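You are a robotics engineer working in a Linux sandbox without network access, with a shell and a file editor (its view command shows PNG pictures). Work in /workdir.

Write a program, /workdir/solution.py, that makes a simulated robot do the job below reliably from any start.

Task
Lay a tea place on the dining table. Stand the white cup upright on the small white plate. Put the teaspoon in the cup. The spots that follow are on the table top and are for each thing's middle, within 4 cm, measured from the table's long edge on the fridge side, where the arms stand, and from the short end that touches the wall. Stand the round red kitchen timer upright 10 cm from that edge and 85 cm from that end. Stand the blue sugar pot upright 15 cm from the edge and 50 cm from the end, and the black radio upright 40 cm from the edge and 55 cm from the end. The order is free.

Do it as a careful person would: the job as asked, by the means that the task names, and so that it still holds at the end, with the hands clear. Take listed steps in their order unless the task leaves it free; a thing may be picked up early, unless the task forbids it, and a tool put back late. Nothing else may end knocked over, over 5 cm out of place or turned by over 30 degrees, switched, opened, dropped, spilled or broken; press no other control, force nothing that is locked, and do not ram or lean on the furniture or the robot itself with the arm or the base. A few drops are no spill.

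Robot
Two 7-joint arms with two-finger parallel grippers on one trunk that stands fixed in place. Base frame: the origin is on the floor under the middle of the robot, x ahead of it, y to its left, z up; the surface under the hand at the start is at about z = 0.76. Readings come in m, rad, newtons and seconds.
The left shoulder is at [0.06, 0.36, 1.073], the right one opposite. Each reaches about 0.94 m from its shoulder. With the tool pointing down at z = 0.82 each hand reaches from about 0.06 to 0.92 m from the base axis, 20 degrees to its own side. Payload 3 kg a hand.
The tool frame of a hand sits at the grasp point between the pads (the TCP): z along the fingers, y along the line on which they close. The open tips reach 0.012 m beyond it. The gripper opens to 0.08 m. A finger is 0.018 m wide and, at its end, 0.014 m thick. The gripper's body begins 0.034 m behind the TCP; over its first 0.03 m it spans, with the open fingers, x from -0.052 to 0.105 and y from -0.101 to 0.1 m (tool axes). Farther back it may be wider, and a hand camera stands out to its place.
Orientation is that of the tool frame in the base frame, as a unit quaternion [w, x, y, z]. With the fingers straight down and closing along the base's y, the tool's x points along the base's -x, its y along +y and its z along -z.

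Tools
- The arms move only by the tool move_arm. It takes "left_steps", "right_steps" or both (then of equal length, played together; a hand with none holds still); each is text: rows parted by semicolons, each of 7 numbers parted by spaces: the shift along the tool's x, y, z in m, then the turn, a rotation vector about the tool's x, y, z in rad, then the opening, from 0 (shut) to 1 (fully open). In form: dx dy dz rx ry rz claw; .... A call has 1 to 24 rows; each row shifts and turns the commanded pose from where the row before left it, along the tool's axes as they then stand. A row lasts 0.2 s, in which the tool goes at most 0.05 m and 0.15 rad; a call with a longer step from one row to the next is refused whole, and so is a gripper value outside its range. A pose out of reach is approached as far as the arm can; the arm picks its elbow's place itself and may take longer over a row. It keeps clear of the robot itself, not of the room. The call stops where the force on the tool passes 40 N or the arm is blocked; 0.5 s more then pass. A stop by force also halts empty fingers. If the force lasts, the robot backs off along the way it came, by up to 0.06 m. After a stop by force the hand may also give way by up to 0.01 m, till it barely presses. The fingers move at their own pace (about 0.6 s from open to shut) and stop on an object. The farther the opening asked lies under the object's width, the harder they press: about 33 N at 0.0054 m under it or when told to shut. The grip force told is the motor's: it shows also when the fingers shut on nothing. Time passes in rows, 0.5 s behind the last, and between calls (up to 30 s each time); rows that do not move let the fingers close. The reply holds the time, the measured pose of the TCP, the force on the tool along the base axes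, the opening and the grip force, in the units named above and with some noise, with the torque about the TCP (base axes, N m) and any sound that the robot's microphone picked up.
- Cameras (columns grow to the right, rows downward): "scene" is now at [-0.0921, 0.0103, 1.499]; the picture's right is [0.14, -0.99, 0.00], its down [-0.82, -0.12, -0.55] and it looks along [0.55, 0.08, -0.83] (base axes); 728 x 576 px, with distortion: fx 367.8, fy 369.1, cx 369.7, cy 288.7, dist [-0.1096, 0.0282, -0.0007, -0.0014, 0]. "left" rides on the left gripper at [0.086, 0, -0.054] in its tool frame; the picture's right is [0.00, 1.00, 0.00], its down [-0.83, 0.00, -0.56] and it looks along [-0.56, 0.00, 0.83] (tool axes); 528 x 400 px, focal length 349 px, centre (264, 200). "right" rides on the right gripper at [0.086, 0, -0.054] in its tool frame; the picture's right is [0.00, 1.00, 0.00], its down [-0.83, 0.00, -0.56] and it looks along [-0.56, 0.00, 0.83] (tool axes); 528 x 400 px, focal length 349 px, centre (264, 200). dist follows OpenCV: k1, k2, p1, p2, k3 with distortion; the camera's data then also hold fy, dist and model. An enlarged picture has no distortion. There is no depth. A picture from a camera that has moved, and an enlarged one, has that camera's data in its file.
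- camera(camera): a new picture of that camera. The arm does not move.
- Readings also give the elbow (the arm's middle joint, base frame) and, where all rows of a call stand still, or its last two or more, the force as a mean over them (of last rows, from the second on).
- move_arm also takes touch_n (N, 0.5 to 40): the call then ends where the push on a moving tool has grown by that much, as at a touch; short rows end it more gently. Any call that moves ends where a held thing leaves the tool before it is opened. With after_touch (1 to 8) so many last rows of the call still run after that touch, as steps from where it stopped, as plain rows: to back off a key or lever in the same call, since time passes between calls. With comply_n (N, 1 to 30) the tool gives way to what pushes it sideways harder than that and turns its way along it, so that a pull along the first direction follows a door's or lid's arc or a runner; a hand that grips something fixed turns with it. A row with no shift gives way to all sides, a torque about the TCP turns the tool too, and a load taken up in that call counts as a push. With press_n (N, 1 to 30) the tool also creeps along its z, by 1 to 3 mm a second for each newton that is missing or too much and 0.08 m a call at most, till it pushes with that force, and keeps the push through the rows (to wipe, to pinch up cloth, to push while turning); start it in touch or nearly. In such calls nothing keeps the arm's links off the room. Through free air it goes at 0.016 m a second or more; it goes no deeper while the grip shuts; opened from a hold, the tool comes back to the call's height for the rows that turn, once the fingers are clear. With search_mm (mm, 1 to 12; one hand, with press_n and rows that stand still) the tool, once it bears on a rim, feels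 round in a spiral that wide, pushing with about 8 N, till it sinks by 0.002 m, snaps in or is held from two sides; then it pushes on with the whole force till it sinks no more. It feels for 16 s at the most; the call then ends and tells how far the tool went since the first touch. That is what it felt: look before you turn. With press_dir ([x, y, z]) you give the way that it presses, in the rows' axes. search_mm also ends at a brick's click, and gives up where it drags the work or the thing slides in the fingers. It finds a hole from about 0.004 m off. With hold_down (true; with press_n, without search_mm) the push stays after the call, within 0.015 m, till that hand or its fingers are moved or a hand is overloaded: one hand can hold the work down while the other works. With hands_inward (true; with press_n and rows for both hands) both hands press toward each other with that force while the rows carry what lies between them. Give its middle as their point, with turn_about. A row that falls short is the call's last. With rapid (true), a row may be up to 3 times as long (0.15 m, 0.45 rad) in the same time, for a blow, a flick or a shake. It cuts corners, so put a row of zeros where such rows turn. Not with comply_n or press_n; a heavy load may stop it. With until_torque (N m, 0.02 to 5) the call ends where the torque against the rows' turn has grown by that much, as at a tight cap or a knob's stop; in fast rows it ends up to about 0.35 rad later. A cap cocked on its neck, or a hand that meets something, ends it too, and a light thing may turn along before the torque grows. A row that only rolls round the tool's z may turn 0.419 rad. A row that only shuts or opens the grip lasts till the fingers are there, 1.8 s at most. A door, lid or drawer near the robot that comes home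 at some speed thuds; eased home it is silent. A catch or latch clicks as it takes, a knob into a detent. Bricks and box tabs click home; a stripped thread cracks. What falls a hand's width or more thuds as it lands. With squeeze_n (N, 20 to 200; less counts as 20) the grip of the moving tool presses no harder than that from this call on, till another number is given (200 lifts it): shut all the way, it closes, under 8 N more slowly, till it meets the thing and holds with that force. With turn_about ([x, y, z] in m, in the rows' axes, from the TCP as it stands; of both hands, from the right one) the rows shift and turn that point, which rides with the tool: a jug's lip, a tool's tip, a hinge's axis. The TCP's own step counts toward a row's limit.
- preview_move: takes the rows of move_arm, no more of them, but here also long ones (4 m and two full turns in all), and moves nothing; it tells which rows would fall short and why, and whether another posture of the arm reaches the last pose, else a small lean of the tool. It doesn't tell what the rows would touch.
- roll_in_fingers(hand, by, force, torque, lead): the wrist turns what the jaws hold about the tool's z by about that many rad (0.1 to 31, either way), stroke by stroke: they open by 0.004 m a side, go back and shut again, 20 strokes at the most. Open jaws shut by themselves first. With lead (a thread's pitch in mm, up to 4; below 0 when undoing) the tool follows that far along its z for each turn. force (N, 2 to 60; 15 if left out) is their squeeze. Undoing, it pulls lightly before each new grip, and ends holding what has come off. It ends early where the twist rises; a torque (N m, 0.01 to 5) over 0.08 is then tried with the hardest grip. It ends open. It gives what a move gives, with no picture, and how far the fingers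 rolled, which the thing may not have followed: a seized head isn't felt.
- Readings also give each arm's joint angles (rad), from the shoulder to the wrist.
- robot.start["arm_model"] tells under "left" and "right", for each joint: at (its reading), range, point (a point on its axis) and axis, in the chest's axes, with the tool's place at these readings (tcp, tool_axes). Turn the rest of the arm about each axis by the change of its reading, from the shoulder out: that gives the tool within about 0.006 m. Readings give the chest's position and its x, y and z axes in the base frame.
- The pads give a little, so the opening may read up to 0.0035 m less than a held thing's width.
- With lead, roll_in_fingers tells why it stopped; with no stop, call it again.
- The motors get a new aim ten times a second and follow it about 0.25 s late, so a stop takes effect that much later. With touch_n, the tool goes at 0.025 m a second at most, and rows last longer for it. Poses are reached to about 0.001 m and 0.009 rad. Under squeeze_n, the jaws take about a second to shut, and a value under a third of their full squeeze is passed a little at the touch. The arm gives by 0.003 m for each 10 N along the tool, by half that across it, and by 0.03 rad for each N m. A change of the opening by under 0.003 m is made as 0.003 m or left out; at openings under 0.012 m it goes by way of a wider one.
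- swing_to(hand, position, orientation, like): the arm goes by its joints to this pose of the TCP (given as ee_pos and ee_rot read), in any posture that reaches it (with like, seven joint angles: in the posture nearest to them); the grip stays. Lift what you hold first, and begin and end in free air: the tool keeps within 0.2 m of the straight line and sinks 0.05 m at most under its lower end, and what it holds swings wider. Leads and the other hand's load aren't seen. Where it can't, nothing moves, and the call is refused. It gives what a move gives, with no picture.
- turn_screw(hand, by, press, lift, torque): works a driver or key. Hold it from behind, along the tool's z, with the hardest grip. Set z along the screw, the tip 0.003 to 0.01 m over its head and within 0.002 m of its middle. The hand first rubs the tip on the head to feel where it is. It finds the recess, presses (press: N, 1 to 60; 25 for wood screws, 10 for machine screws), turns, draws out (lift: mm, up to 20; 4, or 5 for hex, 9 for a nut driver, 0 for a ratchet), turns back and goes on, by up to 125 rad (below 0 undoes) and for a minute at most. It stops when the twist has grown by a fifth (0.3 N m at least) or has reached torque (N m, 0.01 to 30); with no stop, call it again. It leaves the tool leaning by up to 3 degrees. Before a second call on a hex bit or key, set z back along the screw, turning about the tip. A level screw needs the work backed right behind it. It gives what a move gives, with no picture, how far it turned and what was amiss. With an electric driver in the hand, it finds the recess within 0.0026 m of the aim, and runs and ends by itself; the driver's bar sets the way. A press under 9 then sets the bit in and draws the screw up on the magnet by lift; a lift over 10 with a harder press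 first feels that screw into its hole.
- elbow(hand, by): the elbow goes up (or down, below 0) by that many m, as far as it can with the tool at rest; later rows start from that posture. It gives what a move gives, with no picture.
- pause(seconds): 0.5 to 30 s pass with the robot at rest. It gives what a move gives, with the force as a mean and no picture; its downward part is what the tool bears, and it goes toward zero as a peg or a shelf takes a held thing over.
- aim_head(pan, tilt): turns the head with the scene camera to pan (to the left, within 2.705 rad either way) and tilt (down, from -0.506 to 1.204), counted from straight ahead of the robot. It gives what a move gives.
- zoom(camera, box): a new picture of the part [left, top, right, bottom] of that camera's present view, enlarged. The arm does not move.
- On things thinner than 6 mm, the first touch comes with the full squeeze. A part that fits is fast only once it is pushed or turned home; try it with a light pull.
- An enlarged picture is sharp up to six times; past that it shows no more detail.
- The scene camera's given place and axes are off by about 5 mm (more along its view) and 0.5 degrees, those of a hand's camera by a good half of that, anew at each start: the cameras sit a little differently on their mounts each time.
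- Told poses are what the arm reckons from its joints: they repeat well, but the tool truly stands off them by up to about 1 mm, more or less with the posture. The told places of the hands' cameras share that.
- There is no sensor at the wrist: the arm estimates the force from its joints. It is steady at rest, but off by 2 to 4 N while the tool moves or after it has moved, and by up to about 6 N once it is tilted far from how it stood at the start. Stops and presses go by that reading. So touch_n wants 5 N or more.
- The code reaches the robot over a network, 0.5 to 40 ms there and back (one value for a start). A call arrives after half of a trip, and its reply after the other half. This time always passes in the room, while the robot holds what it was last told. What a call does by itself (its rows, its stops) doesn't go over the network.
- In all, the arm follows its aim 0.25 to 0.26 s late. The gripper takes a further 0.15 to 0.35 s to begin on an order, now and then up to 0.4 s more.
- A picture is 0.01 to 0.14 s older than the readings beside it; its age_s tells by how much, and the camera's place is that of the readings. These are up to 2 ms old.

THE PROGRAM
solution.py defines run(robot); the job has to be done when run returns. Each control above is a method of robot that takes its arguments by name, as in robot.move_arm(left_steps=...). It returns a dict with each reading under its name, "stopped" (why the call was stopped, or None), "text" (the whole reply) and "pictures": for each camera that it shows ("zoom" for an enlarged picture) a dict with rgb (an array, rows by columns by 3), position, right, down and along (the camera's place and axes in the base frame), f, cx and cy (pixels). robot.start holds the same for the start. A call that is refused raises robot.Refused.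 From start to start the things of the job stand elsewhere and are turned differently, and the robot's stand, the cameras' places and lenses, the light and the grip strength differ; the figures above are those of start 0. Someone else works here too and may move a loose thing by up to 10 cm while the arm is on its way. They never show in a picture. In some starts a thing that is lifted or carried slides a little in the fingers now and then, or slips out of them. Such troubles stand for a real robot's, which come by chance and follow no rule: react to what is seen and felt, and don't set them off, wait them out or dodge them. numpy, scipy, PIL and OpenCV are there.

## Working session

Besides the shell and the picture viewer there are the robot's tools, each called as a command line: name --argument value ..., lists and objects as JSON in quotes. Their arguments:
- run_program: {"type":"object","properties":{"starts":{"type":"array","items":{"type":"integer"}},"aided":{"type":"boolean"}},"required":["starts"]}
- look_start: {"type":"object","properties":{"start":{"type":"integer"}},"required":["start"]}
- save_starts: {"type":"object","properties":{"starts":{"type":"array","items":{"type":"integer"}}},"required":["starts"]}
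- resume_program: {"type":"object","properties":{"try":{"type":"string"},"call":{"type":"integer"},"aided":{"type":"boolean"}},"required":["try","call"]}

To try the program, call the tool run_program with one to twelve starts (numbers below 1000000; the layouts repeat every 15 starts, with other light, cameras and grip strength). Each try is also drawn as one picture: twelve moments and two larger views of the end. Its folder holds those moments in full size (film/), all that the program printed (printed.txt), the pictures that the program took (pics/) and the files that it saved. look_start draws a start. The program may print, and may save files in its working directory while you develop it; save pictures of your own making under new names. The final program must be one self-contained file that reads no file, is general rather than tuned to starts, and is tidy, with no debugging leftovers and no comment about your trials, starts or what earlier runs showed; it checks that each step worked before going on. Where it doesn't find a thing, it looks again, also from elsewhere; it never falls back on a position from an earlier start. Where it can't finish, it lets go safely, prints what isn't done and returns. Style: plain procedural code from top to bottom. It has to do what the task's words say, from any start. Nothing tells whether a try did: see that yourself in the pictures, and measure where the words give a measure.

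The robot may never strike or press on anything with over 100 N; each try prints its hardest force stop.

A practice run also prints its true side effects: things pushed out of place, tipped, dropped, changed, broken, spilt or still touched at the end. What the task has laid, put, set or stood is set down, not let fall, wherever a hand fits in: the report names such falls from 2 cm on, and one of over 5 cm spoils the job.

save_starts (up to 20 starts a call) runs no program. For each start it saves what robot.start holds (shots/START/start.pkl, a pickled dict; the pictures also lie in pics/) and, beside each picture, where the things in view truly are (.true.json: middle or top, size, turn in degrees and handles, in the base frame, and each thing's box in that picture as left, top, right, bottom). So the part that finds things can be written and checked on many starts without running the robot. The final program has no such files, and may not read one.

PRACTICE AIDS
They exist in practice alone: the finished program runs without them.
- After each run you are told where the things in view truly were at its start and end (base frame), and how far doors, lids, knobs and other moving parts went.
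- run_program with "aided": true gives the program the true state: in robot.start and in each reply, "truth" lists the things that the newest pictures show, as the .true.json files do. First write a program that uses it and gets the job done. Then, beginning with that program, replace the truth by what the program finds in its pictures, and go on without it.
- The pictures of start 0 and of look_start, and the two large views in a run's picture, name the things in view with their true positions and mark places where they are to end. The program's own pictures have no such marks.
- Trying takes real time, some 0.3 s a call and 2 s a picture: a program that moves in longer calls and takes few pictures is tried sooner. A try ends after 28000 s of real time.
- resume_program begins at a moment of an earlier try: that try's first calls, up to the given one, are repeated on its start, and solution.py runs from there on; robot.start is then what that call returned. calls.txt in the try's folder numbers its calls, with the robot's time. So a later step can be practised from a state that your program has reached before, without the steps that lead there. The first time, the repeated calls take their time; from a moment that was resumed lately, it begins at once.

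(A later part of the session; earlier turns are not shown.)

View /workdir/dev/sheet.png

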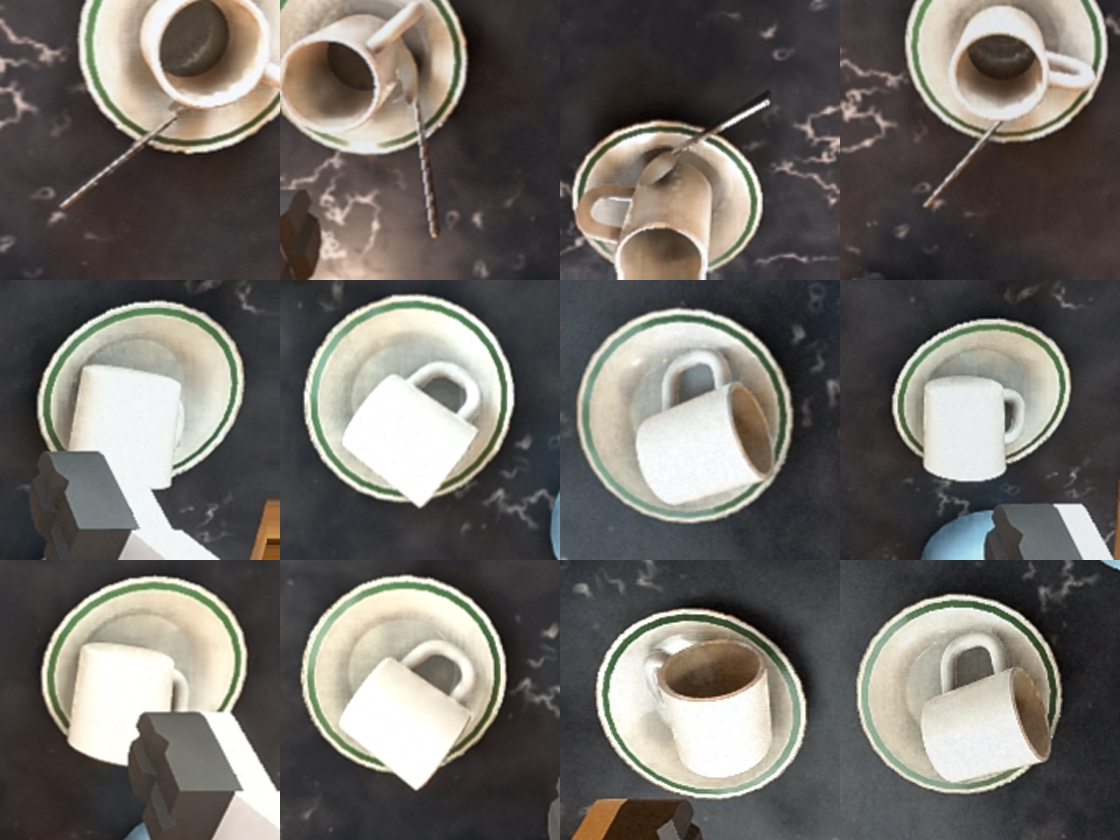

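```bash
cd /workdir; awk '$1>=421.9' runs/021_start112/out.txt | grep -E "fit_leaning|search|PLAN|FAILED|reach_for|STOP| NO" | cut -c1-190 | head -30; echo; grep -E "DROP|PLAN|reach_for|lower" runs/021_start116/out.txt | cut -c1-170 | tail -16
```

```text
 421.9     fit_leaning cup 0.45 [ 0.575 -0.009  0.792  1.978  1.037  0.993] [0.561, 0.03, 0.794] (46s)
 421.9   search ['cup'] unseen [] (80s)
 421.9 choose PLAN pot left cost 2.25 pick [ 0.488  0.146  0.824  0.     0.    -0.   ] put [ 0.705  0.396  0.824 -0.     0.    -0.   ] rise 0.025 (42s)
 458.6 reach_for True [0.4897, 0.1471, 0.8239] F[-1.3, 1.1, 2.1] gap 0.04 grip 0.1 (4s)
 470.9   #208 STOP stopped in row 7 (left hand): the force on the tool changed by as much as was asked; the commanded pose now li
 509.4     fit_leaning cup 0.23 [0.538 0.037 0.79  0.    0.412 0.75 ] [0.561, 0.03, 0.794] (25s)
 568.9     fit_leaning cup 0.19 [0.548 0.028 0.769 0.    0.224 0.5  ] [0.561, 0.03, 0.794] (56s)
 568.9   search ['cup'] unseen ['cup'] (87s)
 568.9 choose PLAN pot left cost 0.08 pick [ 0.708  0.394  0.824 -0.     0.    -0.   ] put [ 0.485  0.146  0.824 -0.     0.    -0.   ] rise 0.025 (4s)
 606.3 reach_for True [0.7064, 0.3944, 0.8237] F[0.0, -1.6, 0.5] gap 0.0397 grip 0.1 (4s)
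 620.9   #266 STOP stopped in row 7 (left hand): the force on the tool changed by as much as was asked; the commanded pose now li
 657.6     fit_leaning cup 0.23 [0.539 0.035 0.788 0.24  0.556 0.641] [0.561, 0.03, 0.794] (29s)
 715.2     fit_leaning cup 0.38 [ 0.575 -0.008  0.792  2.23   1.126  0.755] [0.561, 0.03, 0.794] (58s)
 715.2   search ['cup'] unseen [] (93s)
 715.2 choose PLAN radio right cost 1.10 pick [ 0.802 -0.09   0.948  1.885 -0.45  -0.   ] put [ 0.735  0.161  0.948  2.147 -0.45  -0.   ] rise 0.025 (11s)
 754.9 reach_for True [0.8012, -0.0896, 0.9471] F[-1.2, 0.7, -0.5] gap 0.0397 grip 0.1 (5s)
 769.0   #323 STOP stopped in row 7 (right hand): the force on the tool changed by as much as was asked; the commanded pose now l
 807.2     fit_leaning cup 0.17 [ 0.581  0.059  0.77  -3.075 -0.774  0.872] [0.561, 0.03, 0.794] (28s)
 865.1     fit_leaning cup 0.43 [ 0.575 -0.009  0.793  2.061  1.094  0.921] [0.561, 0.03, 0.794] (50s)
 865.1   search ['cup'] unseen [] (85s)
 865.1 choose NO PLAN (35s)

 260.6 choose PLAN spoon right cost 2.04 pick [0.402 0.115 0.774 1.386 0.    0.2  ] put [ 0.522 -0.05   0.868  3.481  0.    -0.97 ] rise 0.025 
 274.9 reach_for True [0.4015, 0.1146, 0.7742] F[0.4, -0.6, -0.2] gap 0.03 grip 0.0 (3s)
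 288.9 DROP spoon 0.041 [0.499, 0.068, 0.763] -11.0 tilt 178 [0.756, 0.769] off 0.117
 329.8 choose PLAN spoon right cost 1.41 pick [ 0.446  0.078  0.774 -0.192  0.    -0.128] put [ 0.517 -0.06   0.891  0.593  0.     0.97 ] rise 0.045 
 371.2 reach_for True [0.4447, 0.0787, 0.7735] F[1.0, -1.5, 2.9] gap 0.0316 grip 0.2 (5s)
 382.5 DROP spoon 0.099 [0.465, 0.031, 0.763] 19.0 tilt 178 [0.756, 0.769] off 0.106
 421.6 choose PLAN spoon right cost 1.37 pick [ 0.403  0.007  0.774  0.365  0.    -0.2  ] put [ 0.515 -0.062  0.899  0.627  0.     0.97 ] rise 0.045 
 460.9 reach_for True [0.3959, 0.0055, 0.7738] F[2.4, -1.2, 3.9] gap 0.0296 grip 0.0 (3s)
 477.5 lower True dz 0 [0.5213, -0.058, 0.9011] F[0.6, 0.8, 1.7] gap 0.0113 grip 23.7 
 575.6 choose PLAN pot right cost 0.01 pick [ 0.373  0.313  0.824  1.047  0.    -0.   ] put [ 0.427  0.194  0.824  1.047  0.    -0.   ] rise 0.025 
 616.7 reach_for True [0.3725, 0.3113, 0.8228] F[-0.3, -0.4, 1.1] gap 0.0398 grip 0.1 
 627.4 lower True dz 1 [0.4354, 0.2009, 0.8248] F[0.5, 0.5, -1.7] gap 0.0062 grip 34.8 
 635.2 choose PLAN radio right cost 1.31 pick [ 0.892 -0.248  0.946 -0.028  0.    -0.3  ] put [ 0.734  0.112  0.946  0.495  0.    -0.3  ] rise 0.025 
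 645.8 reach_for True [0.8922, -0.2479, 0.9459] F[0.8, -0.4, 0.9] gap 0.0402 grip 0.0 (3s)
 660.0 lower True dz 12 [0.7335, 0.1133, 0.9577] F[1.4, -0.2, -8.1] gap 0.0117 grip 18.5 
 667.6 choose NO PLAN 
```

```bash
cd /workdir; cat src/[a-h]_*.py > solution.py; cp solution.py solution_v2.py; python -m py_compile solution.py; wc -l solution.py; python - <<'E'
import ast,re
s=open('solution.py').read();t=ast.parse(s)
names=[n.name for n in t.body if isinstance(n,ast.FunctionDef)]+[x.id for n in t.body if isinstance(n,ast.Assign) for x in n.targets if isinstance(x,ast.Name)]
print('unused',[n for n in names if len(re.findall(r'\b'+n+r'\b',s))<2], 'long',[i for i,l in enumerate(s.split('\n')) if len(l)>120], 'open(' in s)
E
```

```text
1391 solution.py
unused [] long [] False
```

run_program --starts '[200,201,202,203,204,205,206,207,208,209,210,211]'

```text
start 200: the simulator could not run this start; take another

start 201: the simulator could not run this start; take another

start 202: the simulator could not run this start; take another

start 203: the simulator could not run this start; take another

start 204: the simulator could not run this start; take another

start 205: the simulator could not run this start; take another

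start 206: the simulator could not run this start; take another

start 207: the simulator could not run this start; take another

start 208: the simulator could not run this start; take another

start 209: the simulator could not run this start; take another

start 210: the simulator could not run this start; take another

start 211: the simulator could not run this start; take another
```

run_program --starts '[124]'

```text
start 124: the program ran to its end; ended at 265 s after 161 calls; force stops 0; side effects: none; picture: runs/023_start124/film.png
truly, at the start (base frame, m): tea cup middle [0.461, -0.273, 0.795], turned -102.0 degrees; dessert plate middle [0.39, -0.047, 0.772], turned 177.0 degrees; teaspoon middle [0.57, 0.249, 0.764], turned 152.0 degrees; kitchen timer middle [0.439, 0.178, 0.777], turned 34.0 degrees; dining table top [0.665, -0.255, 0.76], turned 90.0 degrees; sugar pot middle [0.416, 0.333, 0.803], turned 177.0 degrees; radio middle [0.875, -0.099, 0.856], turned 48.0 degrees; recipe file middle [0.45, 0.47, 0.915], turned 98.0 degrees; dial middle [0.439, 0.178, 0.808], turned to 0.0 degrees (shut 0.0, open 355.0)
truly, at the end (base frame, m): tea cup middle [0.385, -0.066, 0.8], turned -102.0 degrees; dessert plate middle [0.39, -0.048, 0.772], turned 178.0 degrees; teaspoon middle [0.402, -0.058, 0.826], turned 139.0 degrees; kitchen timer middle [0.384, -0.189, 0.777], turned 19.0 degrees; dining table top [0.665, -0.255, 0.76], turned 90.0 degrees; sugar pot middle [0.435, 0.162, 0.803], turned -174.0 degrees; radio middle [0.679, 0.114, 0.856], turned 62.0 degrees; recipe file middle [0.45, 0.47, 0.915], turned 98.0 degrees
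truly, parts that move: dial turns from 0 (shut) to 355 (open) degrees: 0 at the start, 0 to 0.2 on the way, 0.2 at the end
The tea place is laid.
```

```bash
cd /workdir; ls runs | tail -5; df -h /workdir /tmp | cat; du -sh runs
```

```text
022_start208
022_start209
022_start210
022_start211
023_start124
Filesystem      Size  Used Avail Use% Mounted on
/dev/vda        252G  4.6G   77G   6% /
/dev/vda        252G  4.6G   77G   6% /
3.1G	runs
```

```bash
cd /workdir; ls -la runs/022_start200 runs/022_start211; cat runs/022_start200/printed.txt runs/022_start200/calls.txt 2>/dev/null | head; cmp runs/023_start124/solution.py solution.py && echo same file
```

```text
runs/022_start200:
total 84
drwxr-xr-x  4 agent agent  4096 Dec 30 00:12 .
drwxr-xr-x 91 agent agent  4096 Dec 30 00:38 ..
drwxr-xr-x  2 agent agent  4096 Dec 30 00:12 .link
drwxr-xr-x  2 agent agent  4096 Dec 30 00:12 pics
-rw-r--r--  1 agent agent     0 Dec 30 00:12 printed.txt
-rw-r--r--  1 agent agent 69348 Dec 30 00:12 solution.py

runs/022_start211:
total 84
drwxr-xr-x  4 agent agent  4096 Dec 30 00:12 .
drwxr-xr-x 91 agent agent  4096 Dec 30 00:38 ..
drwxr-xr-x  2 agent agent  4096 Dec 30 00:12 .link
drwxr-xr-x  2 agent agent  4096 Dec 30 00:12 pics
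-rw-r--r--  1 agent agent     0 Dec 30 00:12 printed.txt
-rw-r--r--  1 agent agent 69348 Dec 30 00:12 solution.py
same file
```

run_program --starts '[125,126,127,128,129,130,131,132,133,134,135]'

```text
start 125: the program ran to its end; ended at 284 s after 160 calls; force stops 0; side effects: none; picture: runs/024_start125/film.png
truly, at the start (base frame, m): tea cup middle [0.655, -0.281, 0.795], turned -12.0 degrees; dessert plate middle [0.419, 0.018, 0.772], turned -82.0 degrees; teaspoon middle [0.493, 0.206, 0.764], turned 162.0 degrees; kitchen timer middle [0.65, 0.353, 0.777], turned -138.0 degrees; dining table top [0.715, -0.205, 0.76], turned 90.0 degrees; sugar pot middle [0.437, 0.329, 0.803], turned -83.0 degrees; radio middle [0.815, -0.329, 0.856], turned -105.0 degrees; radio volume knob middle [0.751, -0.366, 0.816], turned to 0.0 degrees (shut 0.0, open 270.0); radio tuning knob middle [0.739, -0.411, 0.816], turned to 0.0 degrees (shut 0.0, open 270.0); dial middle [0.65, 0.353, 0.808], turned to 0.0 degrees (shut 0.0, open 355.0); recipe file middle [0.5, 0.52, 0.915], turned 98.0 degrees
truly, at the end (base frame, m): tea cup middle [0.438, 0.014, 0.8], turned -12.0 degrees; dessert plate middle [0.42, 0.018, 0.772], turned -82.0 degrees; teaspoon middle [0.431, 0.005, 0.826], turned 130.0 degrees; kitchen timer middle [0.435, -0.142, 0.777], turned -137.0 degrees; dining table top [0.715, -0.205, 0.76], turned 90.0 degrees; sugar pot middle [0.485, 0.209, 0.803], turned -78.0 degrees; radio middle [0.739, 0.16, 0.856], turned -74.0 degrees; recipe file middle [0.5, 0.52, 0.915], turned 98.0 degrees
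truly, parts that move: radio volume knob turns from 0 (shut) to 270 (open) degrees: 0 at the start, 0 to 0 on the way, 0 at the end; radio tuning knob turns from 0 (shut) to 270 (open) degrees: 0 at the start, 0 to 0 on the way, 0 at the end; dial turns from 0 (shut) to 355 (open) degrees: 0 at the start, 0 to 0 on the way, 0 at the end
The tea place is laid.

start 126: the program ran to its end; ended at 415 s after 238 calls; force stops 1, the hardest at 50 N; side effects: none; picture: runs/024_start126/film.png
truly, at the start (base frame, m): tea cup middle [0.59, -0.349, 0.795], turned 135.0 degrees; dessert plate middle [0.489, 0.003, 0.772], turned -91.0 degrees; teaspoon middle [0.641, 0.382, 0.764], turned -118.0 degrees; kitchen timer middle [0.731, 0.401, 0.777], turned 0.0 degrees; dining table top [0.715, -0.205, 0.76], turned 90.0 degrees; sugar pot middle [0.432, 0.22, 0.803], turned -4.0 degrees; radio middle [0.774, -0.136, 0.856], turned 111.0 degrees; recipe file middle [0.5, 0.52, 0.915], turned 98.0 degrees; dial middle [0.731, 0.401, 0.808], turned to 0.0 degrees (shut 0.0, open 355.0); radio tuning knob middle [0.786, -0.026, 0.816], turned to 0.0 degrees (shut 0.0, open 270.0)
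truly, at the end (base frame, m): tea cup middle [0.472, 0.009, 0.8], turned 160.0 degrees; dessert plate middle [0.489, 0.003, 0.772], turned -91.0 degrees; teaspoon middle [0.476, 0.013, 0.826], turned -40.0 degrees; kitchen timer middle [0.435, -0.14, 0.777], turned 0.0 degrees; dining table top [0.715, -0.205, 0.76], turned 90.0 degrees; sugar pot middle [0.485, 0.211, 0.803], turned 6.0 degrees; radio middle [0.732, 0.158, 0.856], turned 127.0 degrees; recipe file middle [0.5, 0.52, 0.915], turned 98.0 degrees
truly, parts that move: dial turns from 0 (shut) to 355 (open) degrees: 0 at the start, 0 to 0.1 on the way, 0.1 at the end; radio tuning knob turns from 0 (shut) to 270 (open) degrees: 0 at the start, 0 to 0 on the way, 0 at the end
The cup has slid in the fingers or has no clear way; putting it back.
The cup has slid in the fingers or has no clear way; putting it back.
The cup has slipped out of the fingers.
The radio has slipped out of the fingers.
The tea place is laid.

start 127: the program ran to its end; ended at 289 s after 162 calls; force stops 0; side effects: none; picture: runs/024_start127/film.png
truly, at the start (base frame, m): tea cup middle [0.462, -0.326, 0.795], turned 118.0 degrees; dessert plate middle [0.556, 0.016, 0.772], turned 91.0 degrees; teaspoon middle [0.625, 0.314, 0.764], turned 40.0 degrees; kitchen timer middle [0.771, 0.426, 0.777], turned 65.0 degrees; dining table top [0.715, -0.205, 0.76], turned 90.0 degrees; sugar pot middle [0.434, 0.266, 0.803], turned -152.0 degrees; radio middle [0.803, -0.088, 0.856], turned 108.0 degrees; recipe file middle [0.5, 0.52, 0.915], turned 98.0 degrees; dial middle [0.771, 0.426, 0.808], turned to 0.0 degrees (shut 0.0, open 355.0); radio tuning knob middle [0.821, 0.021, 0.816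], turned to 0.0 degrees (shut 0.0, open 270.0)
truly, at the end (base frame, m): tea cup middle [0.543, 0.029, 0.799], turned 137.0 degrees; dessert plate middle [0.556, 0.016, 0.772], turned 91.0 degrees; teaspoon middle [0.543, 0.004, 0.825], turned 41.0 degrees; kitchen timer middle [0.435, -0.142, 0.777], turned 64.0 degrees; dining table top [0.715, -0.205, 0.76], turned 90.0 degrees; sugar pot middle [0.485, 0.206, 0.803], turned -156.0 degrees; radio middle [0.734, 0.154, 0.856], turned 123.0 degrees; recipe file middle [0.5, 0.52, 0.915], turned 98.0 degrees
truly, parts that move: dial turns from 0 (shut) to 355 (open) degrees: 0 at the start, 0 to 0.1 on the way, 0.1 at the end; radio tuning knob turns from 0 (shut) to 270 (open) degrees: 0 at the start, 0 to 0 on the way, 0 at the end
The tea place is laid.

start 128: the program ran to its end; ended at 524 s after 258 calls; force stops 0; side effects: none; picture: runs/024_start128/film.png
truly, at the start (base frame, m): tea cup middle [0.483, -0.339, 0.795], turned -127.0 degrees; dessert plate middle [0.637, -0.016, 0.772], turned -93.0 degrees; teaspoon middle [0.61, 0.239, 0.764], turned 90.0 degrees; kitchen timer middle [0.71, 0.365, 0.777], turned -135.0 degrees; dining table top [0.765, -0.155, 0.76], turned 90.0 degrees; sugar pot middle [0.488, 0.279, 0.803], turned 50.0 degrees; radio middle [0.768, -0.229, 0.856], turned -170.0 degrees; radio tuning knob middle [0.662, -0.196, 0.816], turned to 0.0 degrees (shut 0.0, open 270.0); radio volume knob middle [0.708, -0.187, 0.816], turned to 0.0 degrees (shut 0.0, open 270.0); dial middle [0.71, 0.365, 0.808], turned to 0.0 degrees (shut 0.0, open 355.0); recipe file middle [0.55, 0.57, 0.915], turned 98.0 degrees
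truly, at the end (base frame, m): tea cup middle [0.623, -0.026, 0.799], turned -143.0 degrees; dessert plate middle [0.637, -0.016, 0.772], turned -93.0 degrees; teaspoon middle [0.653, -0.024, 0.825], turned 150.0 degrees; kitchen timer middle [0.486, -0.088, 0.777], turned -138.0 degrees; dining table top [0.765, -0.155, 0.76], turned 90.0 degrees; sugar pot middle [0.538, 0.261, 0.803], turned 43.0 degrees; radio middle [0.787, 0.214, 0.856], turned -80.0 degrees; recipe file middle [0.55, 0.57, 0.915], turned 98.0 degrees
truly, parts that move: radio tuning knob turns from 0 (shut) to 270 (open) degrees: 0 at the start, 0 to 0 on the way, 0 at the end; radio volume knob turns from 0 (shut) to 270 (open) degrees: 0 at the start, 0 to 0 on the way, 0 at the end; dial turns from 0 (shut) to 355 (open) degrees: 0 at the start, 0 to 0 on the way, 0 at the end
Things are not as planned at the timer; looking again.
The tea place is laid.

start 129: the program ran to its end; ended at 385 s after 226 calls; force stops 0; side effects: none; picture: runs/024_start129/film.png
truly, at the start (base frame, m): tea cup middle [0.512, -0.144, 0.795], turned -8.0 degrees; dessert plate middle [0.797, -0.049, 0.772], turned 174.0 degrees; teaspoon middle [0.557, 0.212, 0.764], turned 165.0 degrees; kitchen timer middle [0.69, 0.362, 0.777], turned 57.0 degrees; dining table top [0.765, -0.155, 0.76], turned 90.0 degrees; sugar pot middle [0.51, 0.41, 0.803], turned 80.0 degrees; radio middle [0.759, -0.293, 0.856], turned -164.0 degrees; radio tuning knob middle [0.65, -0.271, 0.816], turned to 0.0 degrees (shut 0.0, open 270.0); radio volume knob middle [0.695, -0.258, 0.816], turned to 0.0 degrees (shut 0.0, open 270.0); recipe file middle [0.55, 0.57, 0.915], turned 98.0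 degrees; dial middle [0.69, 0.362, 0.808], turned to 0.0 degrees (shut 0.0, open 355.0)
truly, at the end (base frame, m): tea cup middle [0.815, -0.046, 0.799], turned 7.0 degrees; dessert plate middle [0.798, -0.048, 0.772], turned 172.0 degrees; teaspoon middle [0.811, -0.057, 0.826], turned 149.0 degrees; kitchen timer middle [0.484, -0.092, 0.777], turned 57.0 degrees; dining table top [0.765, -0.155, 0.76], turned 90.0 degrees; sugar pot middle [0.534, 0.26, 0.803], turned 83.0 degrees; radio middle [0.787, 0.207, 0.856], turned -164.0 degrees; recipe file middle [0.55, 0.57, 0.915], turned 98.0 degrees
truly, parts that move: radio tuning knob turns from 0 (shut) to 270 (open) degrees: 0 at the start, 0 to 0 on the way, 0 at the end; radio volume knob turns from 0 (shut) to 270 (open) degrees: 0 at the start, 0 to 0 on the way, 0 at the end; dial turns from 0 (shut) to 355 (open) degrees: 0 at the start, 0 to 0.1 on the way, 0 at the end
Things are not as planned at the timer; looking again.
The tea place is laid.

start 130: the program ran to its end; ended at 289 s after 163 calls; force stops 0; side effects: none; picture: runs/024_start130/film.png
truly, at the start (base frame, m): tea cup middle [0.46, -0.176, 0.795], turned -39.0 degrees; dessert plate middle [0.457, 0.0, 0.772], turned -79.0 degrees; teaspoon middle [0.644, 0.374, 0.764], turned -153.0 degrees; kitchen timer middle [0.488, 0.154, 0.777], turned -164.0 degrees; sugar pot middle [0.439, 0.331, 0.803], turned 94.0 degrees; radio middle [0.681, -0.285, 0.856], turned -81.0 degrees; recipe file middle [0.5, 0.52, 0.915], turned 98.0 degrees; radio volume knob middle [0.639, -0.344, 0.816], turned to 0.0 degrees (shut 0.0, open 270.0); dial middle [0.488, 0.154, 0.808], turned to 0.0 degrees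 (shut 0.0, open 355.0); radio tuning knob middle [0.646, -0.391, 0.816], turned to 0.0 degrees (shut 0.0, open 270.0)
truly, at the end (base frame, m): tea cup middle [0.472, -0.013, 0.799], turned -40.0 degrees; dessert plate middle [0.458, -0.001, 0.772], turned -79.0 degrees; teaspoon middle [0.446, 0.012, 0.825], turned -49.0 degrees; kitchen timer middle [0.434, -0.139, 0.777], turned -104.0 degrees; dining table top [0.715, -0.205, 0.76], turned 90.0 degrees; sugar pot middle [0.483, 0.21, 0.803], turned 94.0 degrees; radio middle [0.739, 0.167, 0.856], turned -49.0 degrees; recipe file middle [0.5, 0.52, 0.915], turned 98.0 degrees
truly, parts that move: radio volume knob turns from 0 (shut) to 270 (open) degrees: 0 at the start, 0 to 0 on the way, 0 at the end; dial turns from 0 (shut) to 355 (open) degrees: 0 at the start, 0 to 0 on the way, 0 at the end; radio tuning knob turns from 0 (shut) to 270 (open) degrees: 0 at the start, 0 to 0 on the way, 0 at the end
The tea place is laid.

start 131: the program ran to its end; ended at 332 s after 190 calls; force stops 0; side effects: none; picture: runs/024_start131/film.png
truly, at the start (base frame, m): tea cup middle [0.506, -0.279, 0.795], turned 151.0 degrees; dessert plate middle [0.544, -0.04, 0.772], turned -101.0 degrees; teaspoon middle [0.398, 0.085, 0.764], turned -101.0 degrees; kitchen timer middle [0.58, 0.359, 0.777], turned 65.0 degrees; dining table top [0.715, -0.255, 0.76], turned 90.0 degrees; sugar pot middle [0.431, 0.28, 0.803], turned 110.0 degrees; radio middle [0.892, -0.248, 0.856], turned 178.0 degrees; recipe file middle [0.5, 0.47, 0.915], turned 98.0 degrees; dial middle [0.58, 0.359, 0.808], turned to 0.0 degrees (shut 0.0, open 355.0); radio tuning knob middle [0.795, -0.193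, 0.816], turned to 0.0 degrees (shut 0.0, open 270.0); radio volume knob middle [0.841, -0.195, 0.816], turned to 0.0 degrees (shut 0.0, open 270.0)
truly, at the end (base frame, m): tea cup middle [0.528, -0.03, 0.8], turned 150.0 degrees; dessert plate middle [0.544, -0.04, 0.772], turned -101.0 degrees; teaspoon middle [0.528, -0.047, 0.826], turned 17.0 degrees; kitchen timer middle [0.437, -0.192, 0.777], turned -70.0 degrees; dining table top [0.715, -0.255, 0.76], turned 90.0 degrees; sugar pot middle [0.487, 0.159, 0.803], turned 114.0 degrees; radio middle [0.735, 0.107, 0.856], turned -151.0 degrees; recipe file middle [0.5, 0.47, 0.915], turned 98.0 degrees
truly, parts that move: dial turns from 0 (shut) to 355 (open) degrees: 0 at the start, 0 to 0 on the way, 0 at the end; radio tuning knob turns from 0 (shut) to 270 (open) degrees: 0 at the start, 0 to 0 on the way, 0 at the end; radio volume knob turns from 0 (shut) to 270 (open) degrees: 0 at the start, 0 to 0 on the way, 0 at the end
Things are not as planned at the pot; looking again.
The tea place is laid.

start 132: the program ran to its end; ended at 283 s after 161 calls; force stops 0; side effects: none; picture: runs/024_start132/film.png
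truly, at the start (base frame, m): tea cup middle [0.339, -0.247, 0.795], turned -121.0 degrees; dessert plate middle [0.408, 0.013, 0.772], turned 99.0 degrees; teaspoon middle [0.51, 0.189, 0.764], turned 90.0 degrees; kitchen timer middle [0.559, 0.342, 0.777], turned -97.0 degrees; dining table top [0.665, -0.205, 0.76], turned 90.0 degrees; sugar pot middle [0.377, 0.234, 0.803], turned -114.0 degrees; radio middle [0.787, -0.169, 0.856], turned 96.0 degrees; dial middle [0.559, 0.342, 0.808], turned to 0.0 degrees (shut 0.0, open 355.0); recipe file middle [0.45, 0.52, 0.915], turned 98.0 degrees; radio tuning knob middle [0.828, -0.066, 0.816], turned to 0.0 degrees (shut 0.0, open 270.0)
truly, at the end (base frame, m): tea cup middle [0.399, -0.004, 0.799], turned -120.0 degrees; dessert plate middle [0.408, 0.012, 0.772], turned 100.0 degrees; teaspoon middle [0.396, 0.0, 0.825], turned 42.0 degrees; kitchen timer middle [0.385, -0.141, 0.777], turned -96.0 degrees; dining table top [0.665, -0.205, 0.76], turned 90.0 degrees; sugar pot middle [0.436, 0.209, 0.803], turned -123.0 degrees; radio middle [0.683, 0.16, 0.856], turned 126.0 degrees; recipe file middle [0.45, 0.52, 0.915], turned 98.0 degrees
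truly, parts that move: dial turns from 0 (shut) to 355 (open) degrees: 0 at the start, 0 to 0 on the way, 0 at the end; radio tuning knob turns from 0 (shut) to 270 (open) degrees: 0 at the start, 0 to 0 on the way, 0 at the end
The tea place is laid.

start 133: the program ran to its end; ended at 353 s after 191 calls; force stops 0; side effects: none; picture: runs/024_start133/film.png
truly, at the start (base frame, m): tea cup middle [0.424, -0.392, 0.795], turned -11.0 degrees; dessert plate middle [0.598, -0.078, 0.772], turned 111.0 degrees; teaspoon middle [0.613, 0.11, 0.764], turned -179.0 degrees; kitchen timer middle [0.576, 0.285, 0.777], turned 108.0 degrees; dining table top [0.715, -0.255, 0.76], turned 90.0 degrees; sugar pot middle [0.436, 0.294, 0.803], turned 104.0 degrees; radio middle [0.84, -0.274, 0.856], turned 53.0 degrees; dial middle [0.576, 0.285, 0.808], turned to 0.0 degrees (shut 0.0, open 355.0); recipe file middle [0.5, 0.47, 0.915], turned 98.0 degrees
truly, at the end (base frame, m): tea cup middle [0.618, -0.082, 0.8], turned -12.0 degrees; dessert plate middle [0.599, -0.078, 0.772], turned 111.0 degrees; teaspoon middle [0.608, -0.062, 0.826], turned -124.0 degrees; kitchen timer middle [0.436, -0.19, 0.777], turned 107.0 degrees; dining table top [0.715, -0.255, 0.76], turned 90.0 degrees; sugar pot middle [0.483, 0.161, 0.803], turned 109.0 degrees; radio middle [0.731, 0.108, 0.856], turned 114.0 degrees; recipe file middle [0.5, 0.47, 0.915], turned 98.0 degrees
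truly, parts that move: dial turns from 0 (shut) to 355 (open) degrees: 0 at the start, 0 to 0 on the way, 0 at the end
Things are not as planned at the spoon; looking again.
The tea place is laid.

start 134: the program ran to its end; ended at 281 s after 162 calls; force stops 0; side effects: none; picture: runs/024_start134/film.png
truly, at the start (base frame, m): tea cup middle [0.77, 0.05, 0.795], turned 60.0 degrees; dessert plate middle [0.537, 0.046, 0.772], turned 175.0 degrees; teaspoon middle [0.447, 0.322, 0.764], turned 100.0 degrees; kitchen timer middle [0.786, 0.374, 0.777], turned 152.0 degrees; dining table top [0.765, -0.155, 0.76], turned 90.0 degrees; sugar pot middle [0.609, 0.427, 0.803], turned 97.0 degrees; radio middle [0.812, -0.116, 0.856], turned -7.0 degrees; recipe file middle [0.55, 0.57, 0.915], turned 98.0 degrees; dial middle [0.786, 0.374, 0.808], turned to 0.0 degrees (shut 0.0, open 355.0)
truly, at the end (base frame, m): tea cup middle [0.548, 0.063, 0.8], turned 56.0 degrees; dessert plate middle [0.537, 0.047, 0.772], turned 175.0 degrees; teaspoon middle [0.551, 0.036, 0.826], turned 145.0 degrees; kitchen timer middle [0.486, -0.091, 0.777], turned 152.0 degrees; dining table top [0.765, -0.155, 0.76], turned 90.0 degrees; sugar pot middle [0.534, 0.259, 0.803], turned 97.0 degrees; radio middle [0.782, 0.215, 0.856], turned 23.0 degrees; recipe file middle [0.55, 0.57, 0.915], turned 98.0 degrees
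truly, parts that move: dial turns from 0 (shut) to 355 (open) degrees: 0 at the start, 0 to 0 on the way, 0 at the end; radio volume knob turns from 0 (shut) to 270 (open) degrees: 0 at the start, 0 to 0 on the way, 0 at the end; radio tuning knob turns from 0 (shut) to 270 (open) degrees: 0 at the start, 0 to 0 on the way, 0 at the end
The tea place is laid.

start 135: the program ran to its end; ended at 325 s after 187 calls; force stops 0; side effects: none; picture: runs/024_start135/film.png
truly, at the start (base frame, m): tea cup middle [0.451, -0.373, 0.795], turned 161.0 degrees; dessert plate middle [0.638, -0.139, 0.772], turned 91.0 degrees; teaspoon middle [0.56, 0.189, 0.764], turned 90.0 degrees; kitchen timer middle [0.661, 0.421, 0.777], turned 178.0 degrees; dining table top [0.715, -0.205, 0.76], turned 90.0 degrees; sugar pot middle [0.43, 0.25, 0.803], turned -169.0 degrees; radio middle [0.84, -0.289, 0.856], turned 121.0 degrees; recipe file middle [0.5, 0.52, 0.915], turned 98.0 degrees; dial middle [0.661, 0.421, 0.808], turned to 0.0 degrees (shut 0.0, open 355.0)
truly, at the end (base frame, m): tea cup middle [0.621, -0.131, 0.8], turned 160.0 degrees; dessert plate middle [0.638, -0.139, 0.772], turned 91.0 degrees; teaspoon middle [0.652, -0.149, 0.826], turned 134.0 degrees; kitchen timer middle [0.437, -0.142, 0.777], turned 172.0 degrees; dining table top [0.715, -0.205, 0.76], turned 90.0 degrees; sugar pot middle [0.486, 0.206, 0.803], turned -167.0 degrees; radio middle [0.736, 0.154, 0.856], turned 136.0 degrees; recipe file middle [0.5, 0.52, 0.915], turned 98.0 degrees
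truly, parts that move: dial turns from 0 (shut) to 355 (open) degrees: 0 at the start, 0 to 0 on the way, 0 at the end; radio tuning knob turns from 0 (shut) to 270 (open) degrees: 0 at the start, 0 to 0 on the way, 0 at the end
Things are not as planned at the timer; looking again.
The tea place is laid.
```

```bash
cd /workdir; cut -c1-200 runs/024_start126/calls.txt | sed -n 72,150p
```

```text
72 139.9 s zoom
73 140.0 s zoom
74 146.2 s preview_move
75 149.0 s move_arm
76 149.0 s camera
77 149.0 s zoom
78 150.9 s move_arm
79 150.9 s camera
80 153.4 s move_arm
81 153.4 s camera
82 153.4 s zoom
83 153.5 s zoom
84 157.2 s move_arm
85 158.6 s move_arm
86 159.3 s move_arm
87 160.1 s move_arm
88 160.9 s move_arm
89 161.7 s move_arm
90 163.7 s move_arm
91 165.2 s move_arm
92 167.0 s move_arm
93 169.4 s swing_to
94 169.4 s zoom
95 169.4 s zoom
96 173.6 s move_arm
97 173.6 s camera
98 176.9 s move_arm
99 177.0 s camera
100 181.7 s move_arm
101 181.7 s camera
102 182.8 s move_arm
103 185.6 s swing_to
104 187.5 s move_arm
105 187.5 s camera
106 190.9 s move_arm
107 190.9 s camera
108 195.7 s move_arm
109 195.7 s camera
110 196.6 s move_arm
111 199.8 s swing_to
112 207.3 s preview_move
113 210.4 s move_arm
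114 210.4 s camera
115 210.4 s zoom
116 212.6 s move_arm
117 212.6 s camera
118 215.2 s move_arm
119 215.2 s camera
120 215.2 s zoom
121 215.2 s zoom
122 219.8 s move_arm
123 221.2 s move_arm
124 221.2 s camera
125 223.3 s move_arm
126 224.0 s move_arm
127 226.2 s move_arm
128 227.5 s move_arm
129 229.4 s move_arm
130 232.3 s swing_to
131 232.3 s zoom
132 232.4 s zoom
133 240.2 s preview_move
134 242.9 s move_arm
135 242.9 s camera
136 243.0 s zoom
137 245.2 s move_arm
138 245.2 s camera
139 247.8 s move_arm
140 247.8 s camera
141 247.8 s zoom
142 247.9 s zoom
143 252.6 s move_arm
144 253.8 s move_arm
145 253.8 s camera
146 257.8 s move_arm
147 258.7 s elbow
148 258.7 s camera
149 258.7 s zoom
150 259.9 s move_arm
```

View /workdir/runs/024_start126/film.png

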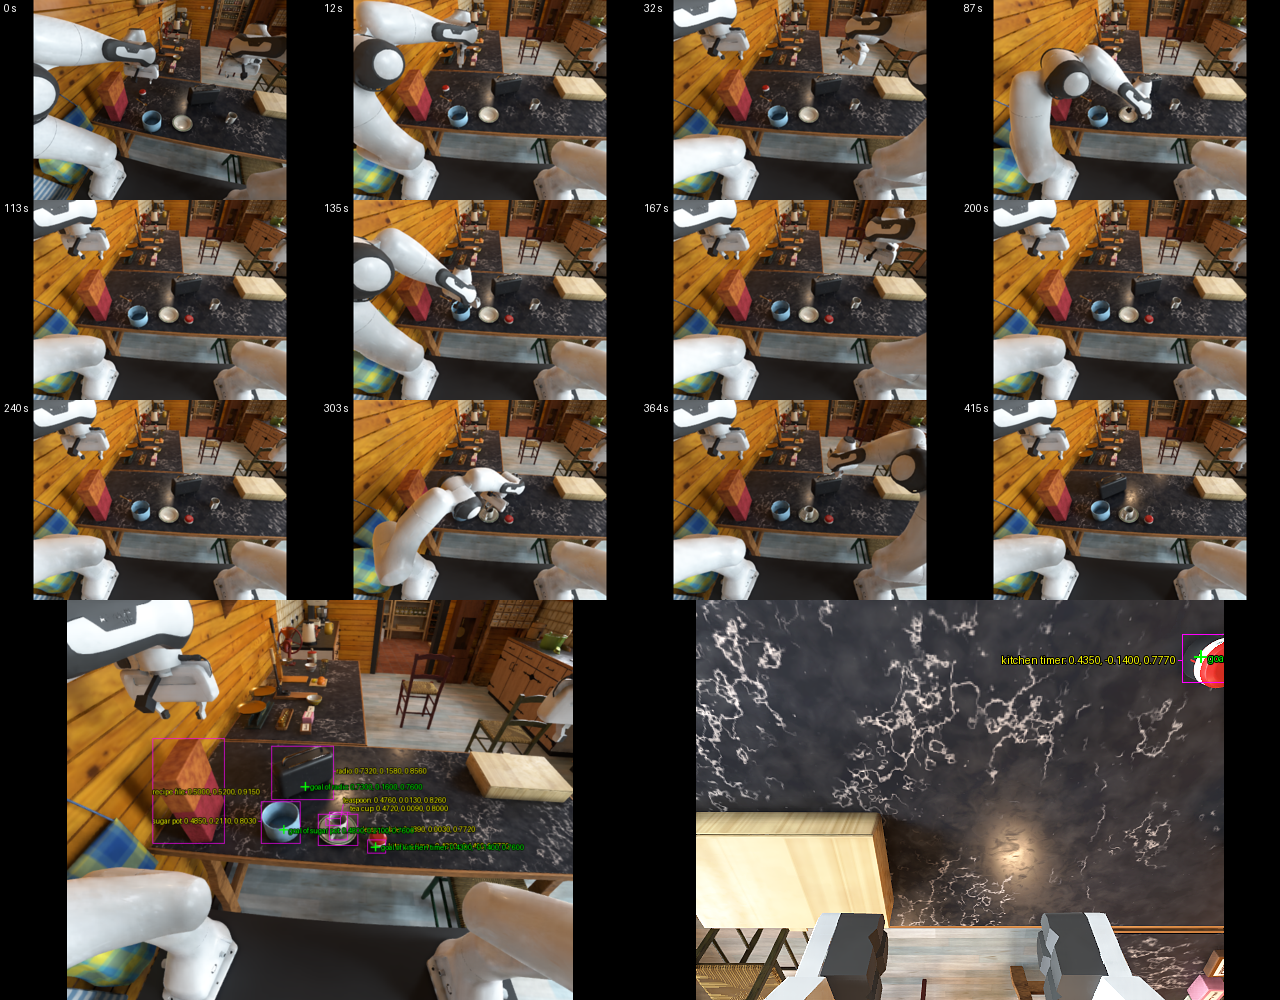

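```bash
cd /workdir; cmp solution.py solution_v2.py && cat > solution.py <<'E'
def run(robot):
    r = robot.start
    print({k: v for k, v in r.items() if k.startswith("right_") and "joint" not in k or k in ("stopped", "clock", "sound")})
    r = robot.camera(camera="right")
    print([(t["centre"], t["tilt"], t["foot_top_z"]) for t in r.get("truth", []) if t["name"] == "tea cup"])
E
```

```text
(no output)
```

resume_program --try "024_start126" --call 85 --aided true

```text
start 126: the program ran to its end; ended at 159 s after 1 calls; force stops 0; side effects: none; picture: runs/025_start126/film.png
truly, at the start (base frame, m): tea cup middle [0.59, -0.349, 0.795], turned 135.0 degrees; dessert plate middle [0.489, 0.003, 0.772], turned -91.0 degrees; teaspoon middle [0.641, 0.382, 0.764], turned -118.0 degrees; kitchen timer middle [0.731, 0.401, 0.777], turned 0.0 degrees; dining table top [0.715, -0.205, 0.76], turned 90.0 degrees; sugar pot middle [0.432, 0.22, 0.803], turned -4.0 degrees; radio middle [0.774, -0.136, 0.856], turned 111.0 degrees; recipe file middle [0.5, 0.52, 0.915], turned 98.0 degrees; dial middle [0.731, 0.401, 0.808], turned to 0.0 degrees (shut 0.0, open 355.0); radio tuning knob middle [0.786, -0.026, 0.816], turned to 0.0 degrees (shut 0.0, open 270.0)
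truly, at the end (base frame, m): tea cup middle [0.597, -0.363, 0.795], turned 138.0 degrees; dessert plate middle [0.489, 0.003, 0.772], turned -91.0 degrees; teaspoon middle [0.641, 0.382, 0.764], turned -118.0 degrees; kitchen timer middle [0.435, -0.14, 0.777], turned 0.0 degrees; dining table top [0.715, -0.205, 0.76], turned 90.0 degrees; sugar pot middle [0.485, 0.211, 0.803], turned 6.0 degrees; radio middle [0.774, -0.136, 0.856], turned 111.0 degrees; dial middle [0.435, -0.14, 0.808], turned to 0.1 degrees (shut 0.0, open 355.0); recipe file middle [0.5, 0.52, 0.915], turned 98.0 degrees; radio tuning knob middle [0.786, -0.026, 0.816], turned to 0.0 degrees (shut 0.0, open 270.0)
truly, parts that move: dial turns from 0 (shut) to 355 (open) degrees: 0 at the start, 0 to 0.1 on the way, 0.1 at the end; radio tuning knob turns from 0 (shut) to 270 (open) degrees: 0 at the start, 0 to 0 on the way, 0 at the end
{'stopped': 'stopped in row 3 (right hand): the held thing left the tool; the commanded pose is now the measured one', 'clock': 158.6, 'right_ee_pos': [0.6013, -0.3623, 0.8521], 'right_ee_rot': [0.003, 0.373, 0.928, 0.002], 'right_force': [0.3, -0.7, 0.7], 'right_torque': [0.09, 0.16, -0.1], 'right_finger_gap': 0.0556, 'right_grasp_force': 0.1, 'right_elbow': [0.242, -0.3911, 1.342]}
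[([0.597, -0.363, 0.795], 0, [0.76, 0.83])]
```

resume_program --try "024_start126" --call 86 --aided true

```text
start 126: the program ran to its end; ended at 159 s after 1 calls; force stops 0; side effects: none; picture: runs/026_start126/film.png
truly, at the start (base frame, m): tea cup middle [0.59, -0.349, 0.795], turned 135.0 degrees; dessert plate middle [0.489, 0.003, 0.772], turned -91.0 degrees; teaspoon middle [0.641, 0.382, 0.764], turned -118.0 degrees; kitchen timer middle [0.731, 0.401, 0.777], turned 0.0 degrees; dining table top [0.715, -0.205, 0.76], turned 90.0 degrees; sugar pot middle [0.432, 0.22, 0.803], turned -4.0 degrees; radio middle [0.774, -0.136, 0.856], turned 111.0 degrees; recipe file middle [0.5, 0.52, 0.915], turned 98.0 degrees; dial middle [0.731, 0.401, 0.808], turned to 0.0 degrees (shut 0.0, open 355.0); radio tuning knob middle [0.786, -0.026, 0.816], turned to 0.0 degrees (shut 0.0, open 270.0)
truly, at the end (base frame, m): tea cup middle [0.597, -0.363, 0.795], turned 138.0 degrees; dessert plate middle [0.489, 0.003, 0.772], turned -91.0 degrees; teaspoon middle [0.641, 0.382, 0.764], turned -118.0 degrees; kitchen timer middle [0.435, -0.14, 0.777], turned 0.0 degrees; dining table top [0.715, -0.205, 0.76], turned 90.0 degrees; sugar pot middle [0.485, 0.211, 0.803], turned 6.0 degrees; radio middle [0.774, -0.136, 0.856], turned 111.0 degrees; dial middle [0.435, -0.14, 0.808], turned to 0.1 degrees (shut 0.0, open 355.0); recipe file middle [0.5, 0.52, 0.915], turned 98.0 degrees; radio tuning knob middle [0.786, -0.026, 0.816], turned to 0.0 degrees (shut 0.0, open 270.0)
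truly, parts that move: dial turns from 0 (shut) to 355 (open) degrees: 0 at the start, 0 to 0.1 on the way, 0.1 at the end; radio tuning knob turns from 0 (shut) to 270 (open) degrees: 0 at the start, 0 to 0 on the way, 0 at the end
{'stopped': None, 'clock': 159.3, 'right_ee_pos': [0.6011, -0.3623, 0.8518], 'right_ee_rot': [0.002, 0.373, 0.928, 0.003], 'right_force': [0.5, 0.3, 1.4], 'right_mean force': [0.35, 0.06, 1.48], 'right_torque': [-0.04, 0.28, 0.03], 'right_finger_gap': 0.0402, 'right_grasp_force': 0.1, 'right_elbow': [0.242, -0.391, 1.3419]}
[([0.597, -0.363, 0.795], 0, [0.76, 0.83])]
```

resume_program --try "024_start126" --call 89 --aided true

```text
start 126: the program ran to its end; ended at 162 s after 1 calls; force stops 1, the hardest at 50 N; side effects: mug is still touched; picture: runs/027_start126/film.png
truly, at the start (base frame, m): tea cup middle [0.59, -0.349, 0.795], turned 135.0 degrees; dessert plate middle [0.489, 0.003, 0.772], turned -91.0 degrees; teaspoon middle [0.641, 0.382, 0.764], turned -118.0 degrees; kitchen timer middle [0.731, 0.401, 0.777], turned 0.0 degrees; dining table top [0.715, -0.205, 0.76], turned 90.0 degrees; sugar pot middle [0.432, 0.22, 0.803], turned -4.0 degrees; radio middle [0.774, -0.136, 0.856], turned 111.0 degrees; recipe file middle [0.5, 0.52, 0.915], turned 98.0 degrees; dial middle [0.731, 0.401, 0.808], turned to 0.0 degrees (shut 0.0, open 355.0); radio tuning knob middle [0.786, -0.026, 0.816], turned to 0.0 degrees (shut 0.0, open 270.0)
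truly, at the end (base frame, m): tea cup middle [0.602, -0.361, 0.795], turned 139.0 degrees; dessert plate middle [0.489, 0.003, 0.772], turned -91.0 degrees; teaspoon middle [0.641, 0.382, 0.764], turned -118.0 degrees; kitchen timer middle [0.435, -0.14, 0.777], turned 0.0 degrees; dining table top [0.715, -0.205, 0.76], turned 90.0 degrees; sugar pot middle [0.485, 0.211, 0.803], turned 6.0 degrees; radio middle [0.774, -0.136, 0.856], turned 111.0 degrees; dial middle [0.435, -0.14, 0.808], turned to 0.1 degrees (shut 0.0, open 355.0); recipe file middle [0.5, 0.52, 0.915], turned 98.0 degrees; radio tuning knob middle [0.786, -0.026, 0.816], turned to 0.0 degrees (shut 0.0, open 270.0)
truly, parts that move: dial turns from 0 (shut) to 355 (open) degrees: 0 at the start, 0 to 0.1 on the way, 0.1 at the end; radio tuning knob turns from 0 (shut) to 270 (open) degrees: 0 at the start, 0 to 0 on the way, 0 at the end
{'stopped': 'stopped in row 2 (right hand): the force on the tool passed its limit at 50 N (the readings are from after the stop); the commanded pose is now the measured one', 'clock': 161.7, 'right_ee_pos': [0.605, -0.3633, 0.8421], 'right_ee_rot': [-0.001, 0.376, 0.927, 0.0], 'right_force': [-1.6, 0.7, 7.1], 'right_torque': [0.09, 0.28, -0.03], 'right_finger_gap': 0.016, 'right_grasp_force': 0.1, 'right_elbow': [0.251, -0.3921, 1.336]}
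[([0.602, -0.361, 0.795], 0, [0.76, 0.83])]
```

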